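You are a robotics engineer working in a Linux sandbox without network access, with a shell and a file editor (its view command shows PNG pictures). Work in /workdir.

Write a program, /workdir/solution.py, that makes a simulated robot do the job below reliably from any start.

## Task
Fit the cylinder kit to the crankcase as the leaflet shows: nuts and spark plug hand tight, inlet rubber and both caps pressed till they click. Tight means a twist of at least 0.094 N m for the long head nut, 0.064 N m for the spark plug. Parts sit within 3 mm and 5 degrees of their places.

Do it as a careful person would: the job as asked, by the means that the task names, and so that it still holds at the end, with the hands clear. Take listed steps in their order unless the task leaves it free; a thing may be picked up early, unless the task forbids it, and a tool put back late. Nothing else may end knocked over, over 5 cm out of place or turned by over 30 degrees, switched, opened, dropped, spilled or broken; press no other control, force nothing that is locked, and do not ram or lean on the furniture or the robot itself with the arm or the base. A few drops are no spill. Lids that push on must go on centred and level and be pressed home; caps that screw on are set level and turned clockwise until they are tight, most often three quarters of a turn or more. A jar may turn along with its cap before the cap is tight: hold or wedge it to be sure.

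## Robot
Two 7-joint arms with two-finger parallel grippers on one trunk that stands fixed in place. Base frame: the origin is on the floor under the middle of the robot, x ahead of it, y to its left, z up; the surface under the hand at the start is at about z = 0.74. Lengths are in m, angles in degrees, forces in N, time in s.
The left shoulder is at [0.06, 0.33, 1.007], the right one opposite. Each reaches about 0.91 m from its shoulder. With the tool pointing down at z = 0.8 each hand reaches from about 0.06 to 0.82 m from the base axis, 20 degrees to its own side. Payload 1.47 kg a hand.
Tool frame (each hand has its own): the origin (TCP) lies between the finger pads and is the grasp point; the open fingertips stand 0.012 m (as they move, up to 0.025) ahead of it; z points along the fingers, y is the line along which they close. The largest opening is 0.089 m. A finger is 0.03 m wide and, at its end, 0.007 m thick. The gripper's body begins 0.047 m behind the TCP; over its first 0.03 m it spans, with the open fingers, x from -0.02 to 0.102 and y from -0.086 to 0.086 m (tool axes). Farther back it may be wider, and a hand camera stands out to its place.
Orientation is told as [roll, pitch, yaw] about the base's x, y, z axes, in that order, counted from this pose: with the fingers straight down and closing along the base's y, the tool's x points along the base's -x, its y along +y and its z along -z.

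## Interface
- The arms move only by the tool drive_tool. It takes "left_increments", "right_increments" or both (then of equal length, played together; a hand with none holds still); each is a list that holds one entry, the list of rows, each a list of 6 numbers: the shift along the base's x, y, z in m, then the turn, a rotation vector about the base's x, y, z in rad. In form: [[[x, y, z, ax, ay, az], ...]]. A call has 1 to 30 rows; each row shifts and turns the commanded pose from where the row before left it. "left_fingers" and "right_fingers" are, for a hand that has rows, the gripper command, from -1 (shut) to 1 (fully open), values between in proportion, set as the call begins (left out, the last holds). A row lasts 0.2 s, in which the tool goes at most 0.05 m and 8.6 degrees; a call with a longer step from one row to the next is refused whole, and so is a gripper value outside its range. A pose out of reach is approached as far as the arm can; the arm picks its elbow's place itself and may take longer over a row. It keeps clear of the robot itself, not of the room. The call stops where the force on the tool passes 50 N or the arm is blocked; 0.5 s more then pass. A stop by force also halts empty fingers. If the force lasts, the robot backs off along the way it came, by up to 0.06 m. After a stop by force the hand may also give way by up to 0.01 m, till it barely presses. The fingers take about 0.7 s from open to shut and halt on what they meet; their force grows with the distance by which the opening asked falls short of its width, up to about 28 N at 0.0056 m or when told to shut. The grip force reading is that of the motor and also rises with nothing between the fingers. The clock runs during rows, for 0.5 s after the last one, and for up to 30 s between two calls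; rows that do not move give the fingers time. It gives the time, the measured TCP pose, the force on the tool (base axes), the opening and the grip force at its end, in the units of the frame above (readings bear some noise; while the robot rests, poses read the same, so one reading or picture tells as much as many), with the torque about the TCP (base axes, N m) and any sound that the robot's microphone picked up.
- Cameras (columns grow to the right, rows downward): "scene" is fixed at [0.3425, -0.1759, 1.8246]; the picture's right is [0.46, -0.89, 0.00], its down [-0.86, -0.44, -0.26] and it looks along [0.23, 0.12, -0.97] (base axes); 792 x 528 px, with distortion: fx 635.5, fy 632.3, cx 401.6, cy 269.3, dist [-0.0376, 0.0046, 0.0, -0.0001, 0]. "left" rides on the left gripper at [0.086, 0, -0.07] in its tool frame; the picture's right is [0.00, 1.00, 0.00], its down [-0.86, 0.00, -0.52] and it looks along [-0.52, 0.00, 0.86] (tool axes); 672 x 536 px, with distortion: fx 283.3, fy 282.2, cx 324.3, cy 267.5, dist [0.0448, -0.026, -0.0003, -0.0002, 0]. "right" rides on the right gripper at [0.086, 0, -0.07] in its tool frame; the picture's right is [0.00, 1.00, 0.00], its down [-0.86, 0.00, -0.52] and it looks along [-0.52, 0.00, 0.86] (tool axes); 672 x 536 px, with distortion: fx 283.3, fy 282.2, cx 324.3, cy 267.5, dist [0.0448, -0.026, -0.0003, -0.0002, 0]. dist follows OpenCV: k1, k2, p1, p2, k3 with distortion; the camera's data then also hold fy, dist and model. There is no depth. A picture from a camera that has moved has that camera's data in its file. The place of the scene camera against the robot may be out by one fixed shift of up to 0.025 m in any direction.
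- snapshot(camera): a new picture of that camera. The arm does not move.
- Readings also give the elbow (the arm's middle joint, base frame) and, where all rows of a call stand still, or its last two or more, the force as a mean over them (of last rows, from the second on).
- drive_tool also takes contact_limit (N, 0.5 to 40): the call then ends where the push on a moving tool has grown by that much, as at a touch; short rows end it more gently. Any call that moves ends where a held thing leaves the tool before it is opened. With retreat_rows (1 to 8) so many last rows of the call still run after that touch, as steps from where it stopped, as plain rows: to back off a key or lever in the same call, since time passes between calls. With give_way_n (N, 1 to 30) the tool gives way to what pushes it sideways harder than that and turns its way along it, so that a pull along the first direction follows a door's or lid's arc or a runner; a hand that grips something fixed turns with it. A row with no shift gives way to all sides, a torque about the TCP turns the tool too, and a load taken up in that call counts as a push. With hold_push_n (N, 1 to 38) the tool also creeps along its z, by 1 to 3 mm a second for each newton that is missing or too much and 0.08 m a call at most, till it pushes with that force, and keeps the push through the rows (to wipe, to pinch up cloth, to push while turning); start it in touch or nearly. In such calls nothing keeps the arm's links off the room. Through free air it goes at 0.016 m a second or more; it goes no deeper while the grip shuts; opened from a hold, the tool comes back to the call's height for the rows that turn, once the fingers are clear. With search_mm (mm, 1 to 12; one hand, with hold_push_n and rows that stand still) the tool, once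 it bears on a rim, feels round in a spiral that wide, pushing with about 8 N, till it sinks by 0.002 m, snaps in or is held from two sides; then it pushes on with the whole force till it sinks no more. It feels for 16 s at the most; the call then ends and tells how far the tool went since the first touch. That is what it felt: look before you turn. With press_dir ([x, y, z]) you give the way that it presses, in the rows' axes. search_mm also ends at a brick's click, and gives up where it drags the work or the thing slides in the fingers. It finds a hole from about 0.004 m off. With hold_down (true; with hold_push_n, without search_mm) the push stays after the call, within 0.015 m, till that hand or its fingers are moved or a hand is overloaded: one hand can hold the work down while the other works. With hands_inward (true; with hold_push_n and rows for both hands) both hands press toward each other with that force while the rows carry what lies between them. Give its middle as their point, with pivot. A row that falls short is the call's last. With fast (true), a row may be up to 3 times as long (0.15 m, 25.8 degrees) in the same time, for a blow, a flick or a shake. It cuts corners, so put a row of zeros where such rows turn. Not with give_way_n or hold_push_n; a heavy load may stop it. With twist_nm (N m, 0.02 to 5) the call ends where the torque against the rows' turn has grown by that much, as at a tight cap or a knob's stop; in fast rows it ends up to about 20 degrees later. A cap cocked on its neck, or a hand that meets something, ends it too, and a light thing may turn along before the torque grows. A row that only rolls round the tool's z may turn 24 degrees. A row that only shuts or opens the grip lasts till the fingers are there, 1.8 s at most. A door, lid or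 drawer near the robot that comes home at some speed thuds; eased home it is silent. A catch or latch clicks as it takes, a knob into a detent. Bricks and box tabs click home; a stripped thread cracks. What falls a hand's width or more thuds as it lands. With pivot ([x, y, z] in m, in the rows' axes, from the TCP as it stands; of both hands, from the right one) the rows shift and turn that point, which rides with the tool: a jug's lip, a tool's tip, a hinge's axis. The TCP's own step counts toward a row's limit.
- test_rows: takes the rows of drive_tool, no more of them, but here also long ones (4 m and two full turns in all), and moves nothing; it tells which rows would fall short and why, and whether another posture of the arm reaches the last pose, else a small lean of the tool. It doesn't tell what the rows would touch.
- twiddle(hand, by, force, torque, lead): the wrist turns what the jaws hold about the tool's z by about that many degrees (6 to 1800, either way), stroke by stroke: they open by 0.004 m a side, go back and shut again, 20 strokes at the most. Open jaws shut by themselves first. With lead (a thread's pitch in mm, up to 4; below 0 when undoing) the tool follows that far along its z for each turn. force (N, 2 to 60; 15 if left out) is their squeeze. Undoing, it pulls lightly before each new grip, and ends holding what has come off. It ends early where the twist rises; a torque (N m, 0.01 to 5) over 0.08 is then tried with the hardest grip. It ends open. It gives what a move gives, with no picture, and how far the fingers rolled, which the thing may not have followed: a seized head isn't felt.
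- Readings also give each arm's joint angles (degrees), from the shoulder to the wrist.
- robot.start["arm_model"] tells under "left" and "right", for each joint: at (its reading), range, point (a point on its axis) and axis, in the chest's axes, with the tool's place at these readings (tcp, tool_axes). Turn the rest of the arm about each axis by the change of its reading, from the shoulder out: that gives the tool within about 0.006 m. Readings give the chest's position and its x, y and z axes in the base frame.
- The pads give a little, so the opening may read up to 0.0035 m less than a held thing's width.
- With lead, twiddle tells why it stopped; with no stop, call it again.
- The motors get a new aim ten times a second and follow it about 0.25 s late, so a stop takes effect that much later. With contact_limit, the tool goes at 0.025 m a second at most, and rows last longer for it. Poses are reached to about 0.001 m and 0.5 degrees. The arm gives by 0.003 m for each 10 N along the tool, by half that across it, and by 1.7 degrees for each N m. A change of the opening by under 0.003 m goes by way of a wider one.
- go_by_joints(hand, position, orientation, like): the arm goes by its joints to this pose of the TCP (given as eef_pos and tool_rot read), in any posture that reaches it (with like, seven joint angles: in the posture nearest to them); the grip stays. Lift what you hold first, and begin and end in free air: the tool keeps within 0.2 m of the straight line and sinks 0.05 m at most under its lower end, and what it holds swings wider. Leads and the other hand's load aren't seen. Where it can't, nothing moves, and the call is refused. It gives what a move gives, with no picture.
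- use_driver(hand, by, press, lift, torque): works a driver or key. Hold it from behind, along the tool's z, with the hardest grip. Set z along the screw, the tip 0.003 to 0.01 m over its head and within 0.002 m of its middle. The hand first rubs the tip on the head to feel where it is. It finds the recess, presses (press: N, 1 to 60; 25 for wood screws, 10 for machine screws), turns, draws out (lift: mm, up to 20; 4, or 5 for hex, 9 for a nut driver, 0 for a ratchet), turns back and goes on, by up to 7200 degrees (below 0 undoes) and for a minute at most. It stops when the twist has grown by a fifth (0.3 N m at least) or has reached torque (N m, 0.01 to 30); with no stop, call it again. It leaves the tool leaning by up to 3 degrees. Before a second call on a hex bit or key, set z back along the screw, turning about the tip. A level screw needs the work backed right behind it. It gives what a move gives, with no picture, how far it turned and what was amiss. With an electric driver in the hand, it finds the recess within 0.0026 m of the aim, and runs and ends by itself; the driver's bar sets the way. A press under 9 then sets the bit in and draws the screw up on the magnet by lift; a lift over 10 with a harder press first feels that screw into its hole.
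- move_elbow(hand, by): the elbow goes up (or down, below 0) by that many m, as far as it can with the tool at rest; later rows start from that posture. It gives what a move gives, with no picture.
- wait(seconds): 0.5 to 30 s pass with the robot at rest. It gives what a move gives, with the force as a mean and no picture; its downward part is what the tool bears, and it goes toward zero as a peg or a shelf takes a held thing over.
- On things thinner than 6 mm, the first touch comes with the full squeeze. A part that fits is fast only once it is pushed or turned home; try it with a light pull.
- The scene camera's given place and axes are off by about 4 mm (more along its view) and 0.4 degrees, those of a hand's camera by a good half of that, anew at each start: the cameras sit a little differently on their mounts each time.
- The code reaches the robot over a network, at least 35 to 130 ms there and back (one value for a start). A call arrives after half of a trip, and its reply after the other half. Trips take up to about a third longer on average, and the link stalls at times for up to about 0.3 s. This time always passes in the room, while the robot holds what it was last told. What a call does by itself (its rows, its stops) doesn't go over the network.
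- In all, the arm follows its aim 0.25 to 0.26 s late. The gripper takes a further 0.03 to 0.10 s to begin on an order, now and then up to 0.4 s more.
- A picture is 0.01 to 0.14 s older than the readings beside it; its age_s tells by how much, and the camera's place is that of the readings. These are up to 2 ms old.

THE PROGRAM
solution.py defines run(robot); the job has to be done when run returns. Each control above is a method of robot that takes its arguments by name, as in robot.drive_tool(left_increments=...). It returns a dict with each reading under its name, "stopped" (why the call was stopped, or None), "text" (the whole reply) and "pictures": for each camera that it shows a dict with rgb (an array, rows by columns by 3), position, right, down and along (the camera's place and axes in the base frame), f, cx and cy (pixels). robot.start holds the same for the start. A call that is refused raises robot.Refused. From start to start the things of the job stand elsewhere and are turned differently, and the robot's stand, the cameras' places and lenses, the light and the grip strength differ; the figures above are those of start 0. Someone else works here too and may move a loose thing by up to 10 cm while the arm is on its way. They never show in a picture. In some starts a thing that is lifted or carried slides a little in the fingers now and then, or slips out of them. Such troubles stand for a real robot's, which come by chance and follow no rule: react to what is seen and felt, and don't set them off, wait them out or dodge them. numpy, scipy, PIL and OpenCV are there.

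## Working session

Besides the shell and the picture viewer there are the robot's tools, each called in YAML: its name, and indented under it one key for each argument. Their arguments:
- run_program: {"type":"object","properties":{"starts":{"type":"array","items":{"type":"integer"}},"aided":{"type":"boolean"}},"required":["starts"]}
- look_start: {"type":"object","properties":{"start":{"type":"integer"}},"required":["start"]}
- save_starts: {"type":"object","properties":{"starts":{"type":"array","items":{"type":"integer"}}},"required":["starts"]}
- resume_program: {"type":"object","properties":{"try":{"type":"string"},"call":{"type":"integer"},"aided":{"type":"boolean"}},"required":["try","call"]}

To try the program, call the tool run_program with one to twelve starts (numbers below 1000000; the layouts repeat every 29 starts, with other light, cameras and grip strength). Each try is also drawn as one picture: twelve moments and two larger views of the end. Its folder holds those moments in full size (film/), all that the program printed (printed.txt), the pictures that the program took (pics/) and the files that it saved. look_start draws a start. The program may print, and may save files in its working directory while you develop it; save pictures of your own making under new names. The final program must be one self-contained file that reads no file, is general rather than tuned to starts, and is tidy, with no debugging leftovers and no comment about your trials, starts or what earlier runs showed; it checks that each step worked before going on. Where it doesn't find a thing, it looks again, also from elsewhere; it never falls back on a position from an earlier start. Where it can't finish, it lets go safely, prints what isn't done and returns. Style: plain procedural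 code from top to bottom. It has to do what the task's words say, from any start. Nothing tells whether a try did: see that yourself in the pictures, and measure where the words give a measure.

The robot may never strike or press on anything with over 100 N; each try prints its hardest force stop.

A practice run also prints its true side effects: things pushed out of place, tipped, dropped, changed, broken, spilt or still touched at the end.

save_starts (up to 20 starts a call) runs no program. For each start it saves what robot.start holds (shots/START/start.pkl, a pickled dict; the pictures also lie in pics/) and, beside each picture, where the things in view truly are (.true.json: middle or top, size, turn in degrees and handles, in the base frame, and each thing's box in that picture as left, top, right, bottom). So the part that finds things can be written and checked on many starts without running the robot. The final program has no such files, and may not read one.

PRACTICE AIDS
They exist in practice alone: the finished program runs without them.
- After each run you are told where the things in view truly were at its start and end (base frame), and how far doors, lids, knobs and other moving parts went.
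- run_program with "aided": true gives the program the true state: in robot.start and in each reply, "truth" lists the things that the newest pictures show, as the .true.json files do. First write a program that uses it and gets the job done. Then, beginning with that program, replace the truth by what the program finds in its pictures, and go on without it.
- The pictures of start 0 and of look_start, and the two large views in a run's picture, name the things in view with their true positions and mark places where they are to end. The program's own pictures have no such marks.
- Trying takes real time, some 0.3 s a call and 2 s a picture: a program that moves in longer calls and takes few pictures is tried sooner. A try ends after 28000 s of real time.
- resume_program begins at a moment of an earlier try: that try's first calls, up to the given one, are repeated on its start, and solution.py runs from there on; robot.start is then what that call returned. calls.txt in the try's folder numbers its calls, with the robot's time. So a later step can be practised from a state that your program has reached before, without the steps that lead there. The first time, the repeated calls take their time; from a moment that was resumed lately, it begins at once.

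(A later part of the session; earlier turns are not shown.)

View /workdir/v/a.png

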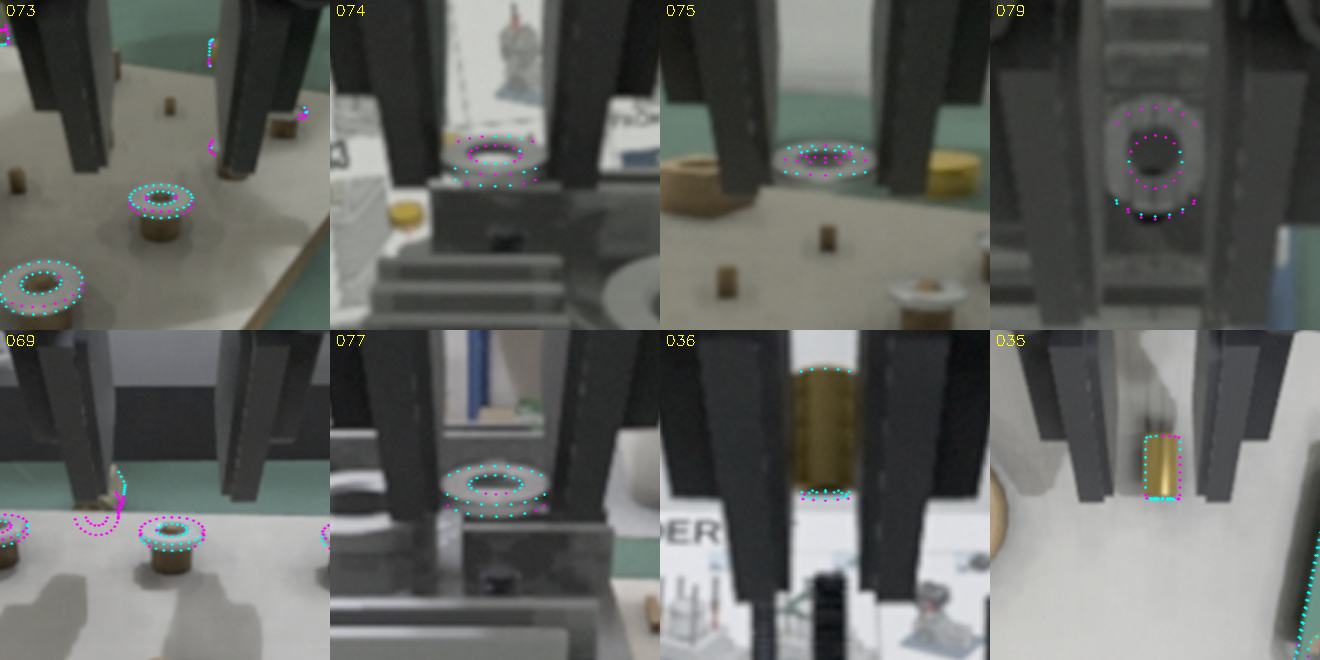

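```bash
cd /workdir && ls && wc -l src/*.py
```

```text
c1.py
c2.py
c3.py
cam.py
cat.py
dev.py
ed.py
f1.py
f2.py
f3.py
f4.py
f5.py
f6.py
f7.py
f8.py
f9.py
g1.py
hook.py
lg.py
lib0.py
lib1.py
m1.py
m10.py
m11.py
m12.py
m13.py
m2.pkl
m2.py
m3.pkl
m3.py
m4.py
m5.py
m6.py
m7.py
m8.py
m9.py
mk.sh
mock.py
o1.txt
o2.txt
p1.py
p2.py
p3.py
p4.py
pics
runs
sh.py
sheet.py
shots
smoke.py
solution.py
src
src_bak1
src_bak2
start0
t1.py
t2.py
t3.py
tab.py
truthlib.py
v
v1.py
v2.py
w
x1.py
x10.py
x2.py
x3.py
x4.py
x5.py
x6.py
x7.py
x8.py
x9.py
xlib.py
  158 src/a_geom.py
  158 src/b_parts.py
  119 src/c_fit.py
  131 src/d_arm.py
  310 src/e_find.py
  178 src/f_room.py
   99 src/g_survey.py
  253 src/h_plan.py
  172 src/i_handle.py
  129 src/j_insert.py
  108 src/k_main.py
 1815 total
```

```bash
cd /workdir && cat src/a_geom.py src/b_parts.py
```

```text
from collections import Counter
from contextlib import suppress
from functools import lru_cache, partial
from itertools import product, takewhile
from types import SimpleNamespace as Record

import cv2
import numpy as np
from scipy.linalg import block_diag, eigvalsh
from scipy.spatial.transform import Rotation

MM = 0.001
X, Y, Z = np.eye(3)


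# ---------------------------------------------------------------- poses

def unit(v):
    return v / np.maximum(np.linalg.norm(v, axis=-1, keepdims=True), 1e-12)


def dot(a, b):
    return (a * b).sum(-1)


def turn(axis, degrees):
    return Rotation.from_rotvec(np.radians(degrees) * unit(np.asarray(axis, float))).as_matrix()


def pose(position=(0, 0, 0), axes=np.eye(3)):
    T = np.eye(4)
    T[:3, :3], T[:3, 3] = axes, position
    return T


def inverse(T):
    return pose(-T[:3, :3].T @ T[:3, 3], T[:3, :3].T)


def carry(T, points):
    return np.asarray(points) @ T[:3, :3].T + T[:3, 3]


def shifted(T, by):
    return pose(T[:3, 3] + by, T[:3, :3])


def nudged(T, step):
    """T shifted by step[:3] and turned about its origin by the rotation vector step[3:]."""
    return pose(T[:3, 3] + step[:3], Rotation.from_rotvec(step[3:]).as_matrix() @ T[:3, :3])


def difference(T, start):
    """The step for which nudged(start, step) is T."""
    spin = Rotation.from_matrix(T[:3, :3] @ start[:3, :3].T).as_rotvec()
    return np.r_[T[:3, 3] - start[:3, 3], spin]


def angle(a, b):
    return np.degrees(np.arccos(np.clip(dot(unit(a), unit(b)), -1, 1)))


def heading(v):
    return np.degrees(np.arctan2(v[..., 1], v[..., 0]))


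def wrap(degrees, period=360):
    return (degrees + period / 2) % period - period / 2


# ---------------------------------------------------------------- shapes (sizes in mm)
# A shape is a set of convex hulls, each with its planes and corners, and points along the edges.

def circle(diameter, x=0, y=0):
    n = 16 if diameter < 12 else 24 if diameter < 30 else 40
    a = 2 * np.pi * (np.arange(n) + 0.5) / n
    return diameter / (1 + np.cos(np.pi / n)) * np.c_[np.cos(a), np.sin(a)] + [x, y]


def hexagon(across_flats):
    a = np.radians(np.arange(0, 360, 60))
    return across_flats / np.sqrt(3) * np.c_[np.cos(a), np.sin(a)]


def oblong(length, width, x=0, y=0, corner=0):
    n = 5 if corner else 1
    a = np.radians((np.arange(4)[:, None] * 90 + np.linspace(0, 90, n)).ravel())
    signs = np.repeat([[1, 1], [-1, 1], [-1, -1], [1, -1]], n, 0)
    return signs * [length / 2 - corner, width / 2 - corner] + corner * np.c_[np.cos(a), np.sin(a)] + [x, y]


def edge_points(a, b, n0, n1, sharp):
    """Points along the edges a-b, each with its direction and the normals of the faces that meet there."""
    counts = np.ceil(np.linalg.norm(b - a, axis=1) / (2.03 * MM)).astype(int)
    i = np.repeat(np.arange(len(a)), counts)
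    along = (np.arange(len(i)) - (np.cumsum(counts) - counts)[i] + 0.5) / counts[i]
    return np.c_[a[i] + along[:, None] * (b - a)[i], unit(b - a)[i], n0[i], n1[i], sharp[i]]


def solid(*levels, creases=True):
    """A body through convex outlines, given as outline, height, outline, height... from below."""
    rings = MM * np.array([np.c_[o, np.full(len(o), z)] for o, z in zip(levels[::2], levels[1::2])])
    ahead = np.roll(rings, -1, 1)
    sides = unit(np.cross(ahead[1:] - rings[:-1], rings[1:] - ahead[:-1]))
    faces = np.concatenate([0 * sides[:1] - Z, sides, 0 * sides[:1] + Z])
    a, b, n0, n1 = (np.concatenate([u.reshape(-1, 3), v.reshape(-1, 3)]) for u, v in (
        (rings, rings[:-1]), (ahead, rings[1:]), (faces[:-1], sides), (faces[1:], np.roll(sides, 1, 1))))
    layers = [(n, low, high) for n, low, high in zip(sides, rings, rings[1:]) if high[0, 2] > low[0, 2]]
    return Record(edges=edge_points(a, b, n0, n1, creases & (angle(n0, n1) > 40)),
                  hulls=[np.vstack([np.c_[n, dot(n, low)], [0, 0, -1, -low[0, 2]], [0, 0, 1, high[0, 2]]])
                         for n, low, high in layers],
                  corners=[np.vstack([low, high]) for _, low, high in layers])


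def prism(outline, low, high, creases=True):
    return solid(outline, low, outline, high, creases=creases)


def turned(*profile, creases=True):
    """A round body, given as diameter, height, diameter, height... from below."""
    outline = circle(max(profile[::2])) / max(profile[::2])
    return solid(*[v if i % 2 else v * outline for i, v in enumerate(profile)], creases=creases)


def rim(outline, height, facing=1):
    """The edge of a hole in a face that looks up (or down)."""
    a = MM * np.c_[outline, np.full(len(outline), height)]
    n = 0 * a + facing * Z
    return Record(edges=edge_points(a, np.roll(a, -1, 0), n, n, np.ones(len(a))), hulls=[], corners=[])


def placed(shape, T):
    R, p = T[:3, :3], T[:3, 3]
    edges = shape.edges.copy()
    edges[:, :12] = (edges[:, :12].reshape(-1, 4, 3) @ R.T).reshape(-1, 12)
    edges[:, :3] += p
    hulls = [np.c_[h[:, :3] @ R.T, h[:, 3] + h[:, :3] @ R.T @ p] for h in shape.hulls]
    return Record(edges=edges, hulls=hulls, corners=[carry(T, c) for c in shape.corners])


def joined(*shapes):
    return Record(edges=np.vstack([s.edges for s in shapes]), hulls=[h for s in shapes for h in s.hulls],
                  corners=[c for s in shapes for c in s.corners])


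def hidden(points, eye, hulls, skin=0.2 * MM):
    """Which points one of the convex hulls hides from the eye."""
    if not hulls or not len(points):
        return np.zeros(len(points), bool)
    planes = np.vstack(hulls).astype(np.float32)
    starts = np.cumsum([0] + [len(h) for h in hulls[:-1]])
    here = planes[:, :3] @ points.T.astype(np.float32) - planes[:, 3:] + np.float32(skin)
    there = planes[:, :3] @ np.float32(eye)[:, None] - planes[:, 3:] + np.float32(skin)
    rise = there - here
    crossing = -here / np.where(rise == 0, np.float32(1e-12), rise)
    enter = np.maximum.reduceat(np.where(rise < 0, crossing, 0), starts)
    leave = np.minimum.reduceat(np.where(rise >= 0, crossing, 1), starts)
    return (enter < leave).any(0)
# ---------------------------------------------------------------- the kit (sizes in mm)

TABLE, BOARD, DECK = 0.740, 0.749, 0.832
STUDS = [(23, 23), (-23, -23), (23, -23), (-23, 23)]      # the first two take the dowels
STUD_TOP, PORT_X, PORT_TOP = 93.6, 82, -16
SIDEWAYS = turn(X, 90)
DOWN = np.diag([-1.0, 1.0, -1.0])                         # the tool's axes with the fingers straight down


def fingertip(width):
    """How far the fingertips stand ahead of the TCP at that opening."""
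    return np.sqrt(0.055 ** 2 - (width / 2 - 0.009) ** 2) - 0.030


def plain(shape):
    """The shape as something that only hides what lies behind it."""
    return Record(edges=shape.edges[:0], hulls=shape.hulls, corners=shape.corners)


def holes(diameter, height, facing=1):
    return [rim(circle(diameter, x, y), height, facing) for x, y in STUDS]


def washer_shape(outside, inside, height):
    return joined(prism(circle(outside), 0, height), rim(circle(inside), height), rim(circle(inside), 0, -1))


CRANKCASE = joined(
    prism(oblong(189, 139, 28), -92, -80), prism(oblong(72, 70.4, corner=6.4), -17, 0),
    rim(circle(47), 0), prism(circle(37.4), 3, 44), *[prism(circle(5.1, x, y), 0, STUD_TOP, False) for x, y in STUDS],
    prism(oblong(53.7, 44.1, PORT_X), -41, PORT_TOP), rim(oblong(27, 21, PORT_X), PORT_TOP),
    plain(prism(oblong(78, 68), -80, -17)), plain(prism(oblong(76, 48, 72), -80, -26)),
    plain(placed(turned(58, 0, 58, 56), pose([0, 0, -46 * MM], SIDEWAYS))),
    plain(placed(turned(20, -62, 20, 64), pose([0, 0, -46 * MM], SIDEWAYS))))

BARREL = joined(
    prism(oblong(89.6, 83.8, corner=11.6), 15, 66), plain(prism(oblong(56, 56), 5, 16)), prism(oblong(61, 61, corner=4), 0, 7),
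    prism(circle(45.3), -15, 0), prism(circle(44.6), 66, 68.5), rim(circle(40.2), 68.5),
    *holes(9.4, 66), *holes(9.6, 0, -1),
    placed(joined(turned(30.5, 20, 30.5, 56, 33.5, 56, 33.5, 61), rim(circle(21.5), 61)), pose([0, 0, 27.5 * MM], SIDEWAYS)))

HEAD = joined(
    prism(oblong(89.4, 83.4, corner=11.6), 0, 14), prism(circle(25.8), 14, 25.6), rim(circle(15.3), 25.6), *holes(7.6, 14),
    *[prism(oblong(2.2, length, side * x), 14, 25.5) for side in (1, -1) for x, length in ((35, 71.3), (42.4, 61.3))],
    *[prism(oblong(2.2, 23.5, x, y), 14, 25.5) for x in (-11, -3.7, 3.7, 11) for y in (-28.8, 28.8)])

LEFT_BOARD = joined(
    prism(oblong(280, 220), -9, 0), prism(oblong(22, 28, 105, 62), 0, 8), prism(oblong(32, 36, 43, 62), 0, 26),
    prism(circle(38, 45, -45), 0, 10), *[prism(circle(4.4, -108, y), 0, 5) for y in (40, 78)],
    *[plain(prism(oblong(4, 28, x, 63), 0, 7.5)) for x in (-58, -12)],
    *[plain(prism(oblong(4, 52, x, -51), 0, 7.5)) for x in (-112, -58)])

RIGHT_BOARD = joined(
    prism(oblong(280, 220), -9, 0), *[prism(oblong(70, 4, 75, y), 0, 6) for y in (12, 78)],
    prism(oblong(23, 23, -5, -70), 0, 14), prism(circle(10.4, 60, -70), 0, 12),
    *[prism(circle(4.3, -62, y), 0, 7) for y in (78, 36, -6, -48)],
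    *[plain(prism(circle(6, -108, y), 0, 12)) for y in (78, 36, -6, -48)])

HOLDERS = {'base gasket': [('left board', -85, -51)], 'head gasket': [('left board', -35, 63)],
           'washer': [('right board', -108, y) for y in (78, 36, -6, -48)]}      # they lie 8 mm over the board

LEAFLET = joined(placed(prism(oblong(3, 420, 1.5), 2, 302), pose([0, 0, 3.5 * MM], turn(Y, 30))),
                 plain(prism(oblong(160, 420, 85), 0, 4)))


def hold(width, height, pitches=(0,), pad=0, aside=0, spins=(0,), cost=0, grazes=False):
    """Ways to hold a part across that width. The point of the fingertips' edge that is pad from its middle lies
    at that height of the part and aside of its axis, while the tool leans by a pitch, one way or the other.
    grazes: the fingertips slide on what the part lies on."""
    found = []
    for spin, pitch, side in product(spins, pitches, (1, -1)):
        if side > 0 or pitch or pad or aside:
            axes = turn(Y, -side * pitch) @ DOWN
            tcp = np.array([-side * aside, 0, height]) * MM - axes @ [side * pad * MM, 0, fingertip(width * MM)]
            found.append(Record(tool=pose(axes=turn(Z, spin)) @ pose(tcp, axes), width=width * MM, cost=cost,
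                                straight=not (pitch or pad or aside), grazes=grazes))
    return found


def graze(width):
    """Ways to hold a thin part that lies flat: only the corners of the pads get down far enough."""
    return hold(width, 0.8, (25, 38), 15.2, cost=4, grazes=True)


def kind(shape, colour, size, symmetry, rests, *holds, count=1, filled=0.7):
    """symmetry: the turn about its axis after which it looks the same. rests: how else than upright it may lie.
    filled: how much of its outline shows its colour."""
    return Record(shape=shape, colour=colour, size=size * MM, symmetry=symmetry, rests=[np.eye(3), *rests],
                  holds=sum(holds, []), count=count, filled=filled)


ROUND, LYING, ON_FLAT = 15, turn(Y, 90), turn(Y, 90) @ turn(Z, 30)
KINDS = {
    'dowel': kind(
        washer_shape(9, 6.2, 15.6), 'brass', 10, ROUND, [LYING],
        hold(9, 7, (0, 15, 30, 45), 7), count=2, filled=0.4),
    'base gasket': kind(
        joined(prism(oblong(61, 61, corner=3), 0, 1.5), rim(circle(47.2), 1.5), *holes(10.1, 1.5)), 'mint', 66, 90, [],
        hold(61, -3), hold(61, -2.5, (15, 30, 45), 6, 12), graze(61), filled=0.2),
    'barrel': kind(
        BARREL, 'steel', 80, 360, [LYING],
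        hold(83.8, 45, spins=(0, 180)), hold(83.8, 46, (15, 30, 35, 45, 55), spins=(0, 180))),
    'head gasket': kind(
        washer_shape(55, 45.8, 1.5), 'copper', 60, ROUND, [],
        hold(55, -2), hold(55, -2, (15, 30), 9), graze(55), filled=0.25),
    'head': kind(
        HEAD, 'steel', 80, 180, [],
        hold(25.8, 16, spins=[90]), hold(25.8, 18.5, (15, 30), 9, spins=[90]), hold(83.4, 7, (0, 15, 30, 45), 7, cost=1)),
    'washer': kind(
        washer_shape(14.8, 7.2, 1.6), 'steel', 15, ROUND, [],
        hold(14.8, -2.2, (30, 40), 12), hold(14.8, -1.5, cost=2), graze(14.8), count=4),
    'nut': kind(
        joined(prism(circle(13), 0, 9), prism(hexagon(13), 9, 26.7), rim(circle(6.5), 0, -1)), 'zinc', 15, 60, [ON_FLAT],
        hold(13, 14.5), hold(13, 14, (15, 30, 45), 7), hold(15, 14.5, spins=[30], cost=2), count=4),
    'spark plug': kind(
        joined(prism(circle(13.5), 0, 12.5), prism(hexagon(20.9), 12.5, 22.7),
               turned(18, 22.7, 16, 27.5, 12, 27.5, 12, 54.5, 8.3, 56.6, 6.3, 56.6, 6.3, 63.8)), 'steel', 24, 60, [ON_FLAT],
        hold(12, 35, spins=(0, 15, 30, 45)), hold(12, 38, (15, 35, 55), spins=(0, 30))),
    'plug cap': kind(
        turned(20.7, 0, 20.7, 29.5, 17.7, 33.3, 17.7, 43, 9.8, 49.8), 'red', 22, ROUND, [LYING],
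        hold(20.7, 12), hold(20.7, 17, (15, 35, 55))),
    'reed block': kind(
        joined(prism(oblong(46, 38), 0, 7.5), rim(oblong(19.2, 13), 7.5),
               solid(oblong(25, 3.3), -24.5, oblong(26, 20), -3.5, oblong(26, 20), 0)),
        'black', 40, 180, [turn(X, 54.7), turn(Y, 66.8)],
        hold(38, 1.5, [0], 0, 10), hold(38, 0, (15, 30, 45), 7, 5), hold(46, 1.5, spins=[90], cost=1)),
    'inlet rubber': kind(
        joined(prism(oblong(46, 37.5), 0, 3.4), turned(29.2, 3.4, 29.2, 31.9, 26.2, 33.4), rim(circle(21.2), 33.4),
               prism(circle(29.6), 11, 18.2), prism(oblong(18, 12), -6.8, 0)),
        'black', 40, 180, [turn(X, 28), turn(Y, 26), turn(X, 98), turn(Y, 106)],
        hold(29.2, 12, spins=range(0, 180, 15)), hold(29.2, 14, (15, 35, 55), 4, spins=range(0, 180, 30))),
    'inlet cap': kind(
        prism(circle(34.6), 0, 11.9), 'yellow', 34, ROUND, [],
        hold(34.6, 3), hold(34.6, 4, (15, 30), 10)),
}


def step(name, x, y, seat, entry, drop=0, guide=None, thread=None, clicks=False, push=5, play=0):
    """Where a part goes on the crankcase. entry: the height of the part at which it may first touch.
    drop: how far it may be left to slide home. guide: the part that it must be in line with, if not the crankcase.
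    thread: pitch, twist and the height at which it takes. push: the force with which it is put in.
    play: how far aside it may be when it is let go, if nothing guides it yet."""
    return Record(name=name, seat=pose(np.array([x, y, seat]) * MM), entry=(entry - seat) * MM, drop=drop * MM,
                  guide=guide, thread=thread, clicks=clicks, push=push, play=play * MM)


STEPS = [*[step('dowel', x, y, -6, STUD_TOP, 70, push=3) for x, y in STUDS[:2]],
         step('base gasket', 0, 0, 0, STUD_TOP, 45, push=3, play=0.5),
         step('barrel', 0, 0, 1.8, STUD_TOP, push=6),
         step('head gasket', 0, 0, 68, STUD_TOP, 8, 'barrel', push=3, play=0.4),
         step('head', 0, 0, 70, STUD_TOP, push=6),
         *[step('washer', x, y, 84, STUD_TOP, 16, push=2) for x, y in STUDS],
         *[step('nut', x, y, 85.4, STUD_TOP, thread=Record(pitch=1, twist=0.15, start=5.9 * MM), push=3) for x, y in STUDS],
         step('spark plug', 0, 0, 84.6, 95.6, 0, 'head', Record(pitch=1.25, twist=0.12, start=9.1 * MM), push=3),
         step('plug cap', 0, 0, 119.5, 148.4, 0, 'head', clicks=True, push=8),
         step('reed block', PORT_X, 0, PORT_TOP, PORT_TOP + 24.5, 6, push=4),
         step('inlet rubber', PORT_X, 0, -7.4, -1.5, clicks=True, push=8),
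         step('inlet cap', PORT_X, 0, 16.4, 26, clicks=True, push=8)]
```

```bash
cd /workdir && cat src/c_fit.py src/d_arm.py
```

```text
# ---------------------------------------------------------------- pictures

CAMERA_MOUNT = pose([0.086, 0, -0.07], turn(Y, -31.16) @ turn(Z, 90))
MOUNT_ERROR = {'left': np.eye(4), 'right': np.eye(4)}


def make_view(picture, hand):
    rgb = picture['rgb'].astype(np.float32)
    smooth, light = cv2.GaussianBlur(rgb, (0, 0), 0.7), cv2.GaussianBlur(rgb, (0, 0), 5) + 20
    slopes = [cv2.Scharr(smooth, cv2.CV_32F, dx, 1 - dx, scale=1 / 32) / light for dx in (1, 0)]
    axes = Rotation.from_matrix(np.array([picture[k] for k in ('right', 'down', 'along')]).T).as_matrix()
    return Record(hand=hand, rgb=rgb, slopes=slopes, given=pose(picture['position'], axes),
                  focal=np.array([picture['f'], picture['fy']]), centre=np.array([picture['cx'], picture['cy']]),
                  dist=np.array(picture['dist']))


def camera(view):
    return view.given @ MOUNT_ERROR[view.hand]


def pixels(view, points):
    """Where points, given in the camera's own axes, fall in the picture."""
    x, y = (points[..., i] / np.maximum(points[..., 2], 0.01) for i in (0, 1))
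    k1, k2, p1, p2, k3 = view.dist
    r2 = np.minimum(x * x + y * y, 2.6)
    gain = 1 + r2 * (k1 + r2 * (k2 + r2 * k3))
    return view.centre + view.focal * np.stack([x * gain + 2 * p1 * x * y + p2 * (r2 + 2 * x * x),
                                                y * gain + 2 * p2 * x * y + p1 * (r2 + 2 * y * y)], -1)


def project(view, points):
    return pixels(view, carry(inverse(camera(view)), points))


def sight_lines(view, uv):
    K = np.array([[view.focal[0], 0, view.centre[0]], [0, view.focal[1], view.centre[1]], [0, 0, 1]])
    xy = cv2.undistortPoints(np.reshape(uv, (-1, 1, 2)).astype(float), K, view.dist)[:, 0]
    return unit(np.c_[xy, np.ones(len(xy))]) @ camera(view)[:3, :3].T


def in_picture(view, uv, margin=4):
    return ((uv > margin) & (uv < np.array(view.rgb.shape[1::-1]) - 1 - margin)).all(-1)


def sample(image, uv):
    uv = uv.astype(np.float32)
    return cv2.remap(image, uv[..., 0], uv[..., 1], cv2.INTER_LINEAR, borderMode=cv2.BORDER_REPLICATE)


def visible_edges(shape, T, view, screens=(), most=700):
    """Row numbers of the shape's edge points that show in the view."""
    eye = camera(view)[:3, 3]
    own_eye = carry(inverse(T), eye)
    e = shape.edges
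    sight = own_eye - e[:, :3]
    front0, front1 = dot(sight, e[:, 6:9]) > 0, dot(sight, e[:, 9:12]) > 0
    rows = np.flatnonzero((front0 != front1) | (front0 & (e[:, 12] > 0)))
    rows = rows[np.abs(dot(unit(sight[rows]), e[rows, 3:6])) < 0.985]
    rows = rows[in_picture(view, project(view, carry(T, e[rows, :3])))]
    if len(rows) > most:
        rows = rows[np.random.default_rng(0).permutation(len(rows))[:most]]
    rows = rows[~hidden(e[rows, :3], own_eye, shape.hulls)]
    return rows[~hidden(carry(T, e[rows, :3]), eye, [*view.gripper.hulls, *screens])]


def match_edges(view, edges, T, spread):
    """For each edge point: its place before the camera, its normal in the picture,
    how many pixels along that normal the best edge lies, and how well that one fits."""
    seen = inverse(camera(view)) @ T
    points = carry(seen, edges[:, :3])
    uv = pixels(view, points)
    along = unit(pixels(view, points + 0.1 * MM * edges[:, 3:6] @ seen[:3, :3].T) - uv)
    normal = np.c_[-along[:, 1], along[:, 0]]
    reach = int(2.5 * spread + 2)
    steps = np.arange(-reach, reach + 1.0)
    gx, gy = (sample(s, uv[:, None] + steps[:, None] * normal[:, None]) for s in view.slopes)
    nx, ny = normal.T.astype(np.float32)[:, :, None, None]
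    across, aside = gx * nx + gy * ny, gx * ny - gy * nx
    strength, slant = (np.sqrt(np.einsum('ijk,ijk->ij', g, g)) for g in (across, aside))
    before, middle, after = strength[:, :-2], strength[:, 1:-1], strength[:, 2:]
    offset = steps[1:-1] + 0.5 * (before - after) / np.minimum(before + after - 2 * middle, -1e-6)
    clear = np.maximum(middle - 1.5 * slant[:, 1:-1], 0) * (middle >= before) * (middle > after)
    merit = clear ** 2 / (clear ** 2 + 0.04 ** 2) * np.exp(-0.5 * (offset / spread) ** 2)
    best = np.arange(len(edges)), merit.argmax(1)
    return points, normal, np.where(merit[best] > 0, offset[best], 0), merit[best]


def fit(shape, T, views, slack, spreads=(4, 3, 2, 1.5, 1, 1, 1), screens=(), axes=np.eye(3), calibrate=False, most=700):
    """Moves the shape from T until its edges lie on those in the views. slack is how far it may plausibly
    go along and about each of the axes (mm, degrees). Gives the pose, as score the share of
    the edges found (for the direction in which it is least), and as evidence how many more than by chance."""
    start, hand = T, views[0].hand
    slack = np.reshape([slack, (3, 3, 3, 0.4, 0.4, 0.4)][:1 + calibrate], (-1, 2, 3)) * [[MM], [np.radians(1)]]
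    stiffness = block_diag(*[axes / s ** 2 @ axes.T for s in slack.reshape(-1, 3)])
    for i, spread in enumerate(spreads):
        if i % 3 == 0:
            shown = [shape.edges[visible_edges(shape, T, v, screens, most)] for v in views]
        H, evidence, found, sought = stiffness.copy(), 0, np.zeros((2, 2)), 4 * np.eye(2)
        g = -H @ np.r_[difference(T, start), difference(MOUNT_ERROR[hand], np.eye(4)) if calibrate else []]
        for view, edges in zip(views, shown):
            if len(edges):
                points, normal, offset, merit = match_edges(view, edges, T, spread)
                pull = normal * view.focal / points[:, 2:]
                pull = np.c_[pull, -dot(pull, points[:, :2]) / points[:, 2]]
                world = pull @ camera(view)[:3, :3].T
                J = np.c_[world, np.cross(edges[:, :3] @ T[:3, :3].T, world)]
                if calibrate:
                    J = np.c_[J, -pull, -np.cross(points, pull)]
                weighted = J.T * merit / (2 + spread ** 2)
                H += weighted @ J
                g += weighted @ offset
                evidence += (merit - 0.25).sum()
                across = unit(world[:, :2])
                found, sought = found + across.T * merit @ across, sought + across.T @ across
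        step = np.linalg.solve(H, g)
        T = nudged(T, step[:6])
        if calibrate:
            MOUNT_ERROR[hand] = nudged(MOUNT_ERROR[hand], step[6:])
    return Record(T=T, score=eigvalsh(found, sought)[0], evidence=evidence)
# ---------------------------------------------------------------- the arms

ROBOT = Record(link=None, now=None, clicked=False, popped=False)
SIDE, OTHER = {'left': 1, 'right': -1}, {'left': 'right', 'right': 'left'}
SHOULDER = {hand: np.array([0.06, side * 0.33, 1.007]) for hand, side in SIDE.items()}
UPPER_ARM, FOREARM = 0.2977, 0.3512
STILL, WIDE = [np.zeros(6)], 0.089


class Trouble(Exception):
    """A step went wrong and has to be tried anew."""


class Refusal(Trouble):
    """The robot would not do a call."""


def call(control, **arguments):
    try:
        ROBOT.now = getattr(ROBOT.link, control)(**arguments)
    except ROBOT.link.Refused as reason:
        raise Refusal(reason) from None
    heard = ROBOT.now['text'].partition('heard:')[2].split('\n')[0]
    ROBOT.clicked = (ROBOT.clicked or 'snap' in heard or 'click' in heard) and 'pop' not in heard
    ROBOT.popped |= 'pop' in heard
    if 'left the tool' in (ROBOT.now['stopped'] or ''):
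        raise Trouble('the part slipped from the fingers')
    return ROBOT.now


def tool(hand):
    spin = Rotation.from_euler('xyz', ROBOT.now[hand + '_tool_rot'], degrees=True)
    return pose(ROBOT.now[hand + '_eef_pos'], spin.as_matrix() @ DOWN)


def opening(hand):
    return ROBOT.now[hand + '_width']


def force(hand):
    return np.array(ROBOT.now[hand + '_wrist_force'])


def gripper_boxes(width):
    """The hand as boxes in the tool's frame (lowest and highest corner): fingers, links, body, camera, wrist."""
    w, tip = width / 2 / MM, fingertip(width) / MM
    side = [(-15.7, w, tip - 43, 15.7, w + 6.7, tip), (-10.5, w, tip - 45, 10.5, w + 13, tip - 8),
            (-15, min(w, 0.7 * w + 2), -50, 15, w + 20, tip - 42), (-9, w + 10, tip - 70, 9, w + 32, tip - 46),
            (-9, w + 25, tip - 92, 9, min(w + 52, 87), tip - 54)]
    sides = [box for x0, y0, z0, x1, y1, z1 in side for box in ((x0, y0, z0, x1, y1, z1), (x0, -y1, z0, x1, -y0, z1))]
    body = [(-21, -53, -60, 21, 53, -47), (-28, -53, -75, 28, 53, -57), (-37, -53, -160, 37, 53, -72),
            (-56, -20, -119, -30, 20, -78), (35, -6, -125, 80, 6, -85), (73, -15, -80, 100, 15, -61),
            (80, -15, -98, 110, 15, -75), (-48, -48, -300, 48, 48, -150)]
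    return MM * np.array(sides + body).reshape(-1, 2, 3)


def gripper_shape(T, width, margin=1.0 * MM):
    """What the hand hides from its own camera."""
    boxes = gripper_boxes(width)[:12] + [[-margin], [margin]]
    normals = np.vstack([T[:3, :3].T, -T[:3, :3].T])
    return Record(hulls=[np.c_[normals, np.r_[high, -low] + normals @ T[:3, 3]] for low, high in boxes],
                  corners=list(carry(T, box_corners(boxes))))


def box_corners(boxes):
    return boxes[:, np.indices((2, 2, 2)).reshape(3, 8).T, range(3)]


def posture(hand, T):
    """The arm with its elbow up and the tool at T: joint angles, stretch, elbow and wrist."""
    x, z = T[..., :3, 0], T[..., :3, 2]
    flange = T[..., :3, 3] - 0.247 * z - SHOULDER[hand]
    fore = unit(flange * [1, 1, 0])
    for _ in range(12):
        aside = unit(fore - dot(fore, z)[..., None] * z)
        wrist = flange - 0.076 * aside
        stretch, out = np.linalg.norm(wrist, axis=-1), unit(wrist * [1, 1, 0])
        slope, d = np.arctan2(wrist[..., 2], dot(wrist, out)), np.clip(stretch, 0.06, 0.6487)
        upper = slope + np.arccos((UPPER_ARM ** 2 + d ** 2 - FOREARM ** 2) / (2 * UPPER_ARM * d))
        lower = slope - np.arccos((FOREARM ** 2 + d ** 2 - UPPER_ARM ** 2) / (2 * FOREARM * d)) - np.radians(12.75)
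        fore = np.cos(lower)[..., None] * out + np.sin(lower)[..., None] * Z
    elbow = UPPER_ARM * (np.cos(upper)[..., None] * out + np.sin(upper)[..., None] * Z)
    upper = upper + np.radians(10.16)
    hinge, knuckle, s = np.cross(Z, out), unit(np.cross(fore, z)), -SIDE[hand]
    joints = [s * np.arctan2(out[..., 1], out[..., 0]), np.pi / 2 - upper, 0 * upper, upper - lower,
              s * np.arctan2(dot(np.cross(hinge, knuckle), fore), dot(hinge, knuckle)),
              np.arccos(np.clip(dot(fore, z), -1, 1)), s * np.arctan2(dot(np.cross(aside, x), z), dot(aside, x))]
    return np.degrees(np.stack(joints, -1)), stretch, elbow + SHOULDER[hand], wrist + SHOULDER[hand]


def drive(hand, rows, width=None, **options):
    """Plays rows of steps; gives why the robot stopped, or None."""
    if width is not None:
        options[hand + '_fingers'] = float(np.clip(width / 0.0445 - 1, -1, 1))
    for i in range(0, len(rows), 30):
        options[hand + '_increments'] = [[[float(v) for v in row] for row in rows[i:i + 30]]]
        if call('drive_tool', **options)['stopped']:
            break
    return ROBOT.now['stopped']


def steps_between(start, end, pace=0.04):
    step = difference(end, start)
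    n = int(max(np.linalg.norm(step[:3]) / pace, np.linalg.norm(step[3:]) / np.radians(8.2))) + 1
    return [step / n] * n


def glide(hand, T, pace=0.04, **options):
    return drive(hand, steps_between(tool(hand), T, pace) + 2 * STILL, **options)


def set_fingers(hand, width):
    return drive(hand, 3 * STILL, width)


def jump(hand, T):
    """Goes to T joint by joint, into the posture with the elbow up."""
    spin = Rotation.from_matrix(T[:3, :3] @ DOWN).as_euler('xyz', degrees=True)
    try:
        call('go_by_joints', hand=hand, position=T[:3, 3].tolist(), orientation=spin.tolist(),
             like=posture(hand, T)[0].tolist())
    except Refusal:
        return False
    return not ROBOT.now['stopped']


def photograph(hand):
    view = make_view(ROBOT.link.snapshot(camera=hand)['pictures'][hand], hand)
    view.given = tool(hand) @ CAMERA_MOUNT
    view.gripper = gripper_shape(tool(hand), opening(hand))
    return view
```

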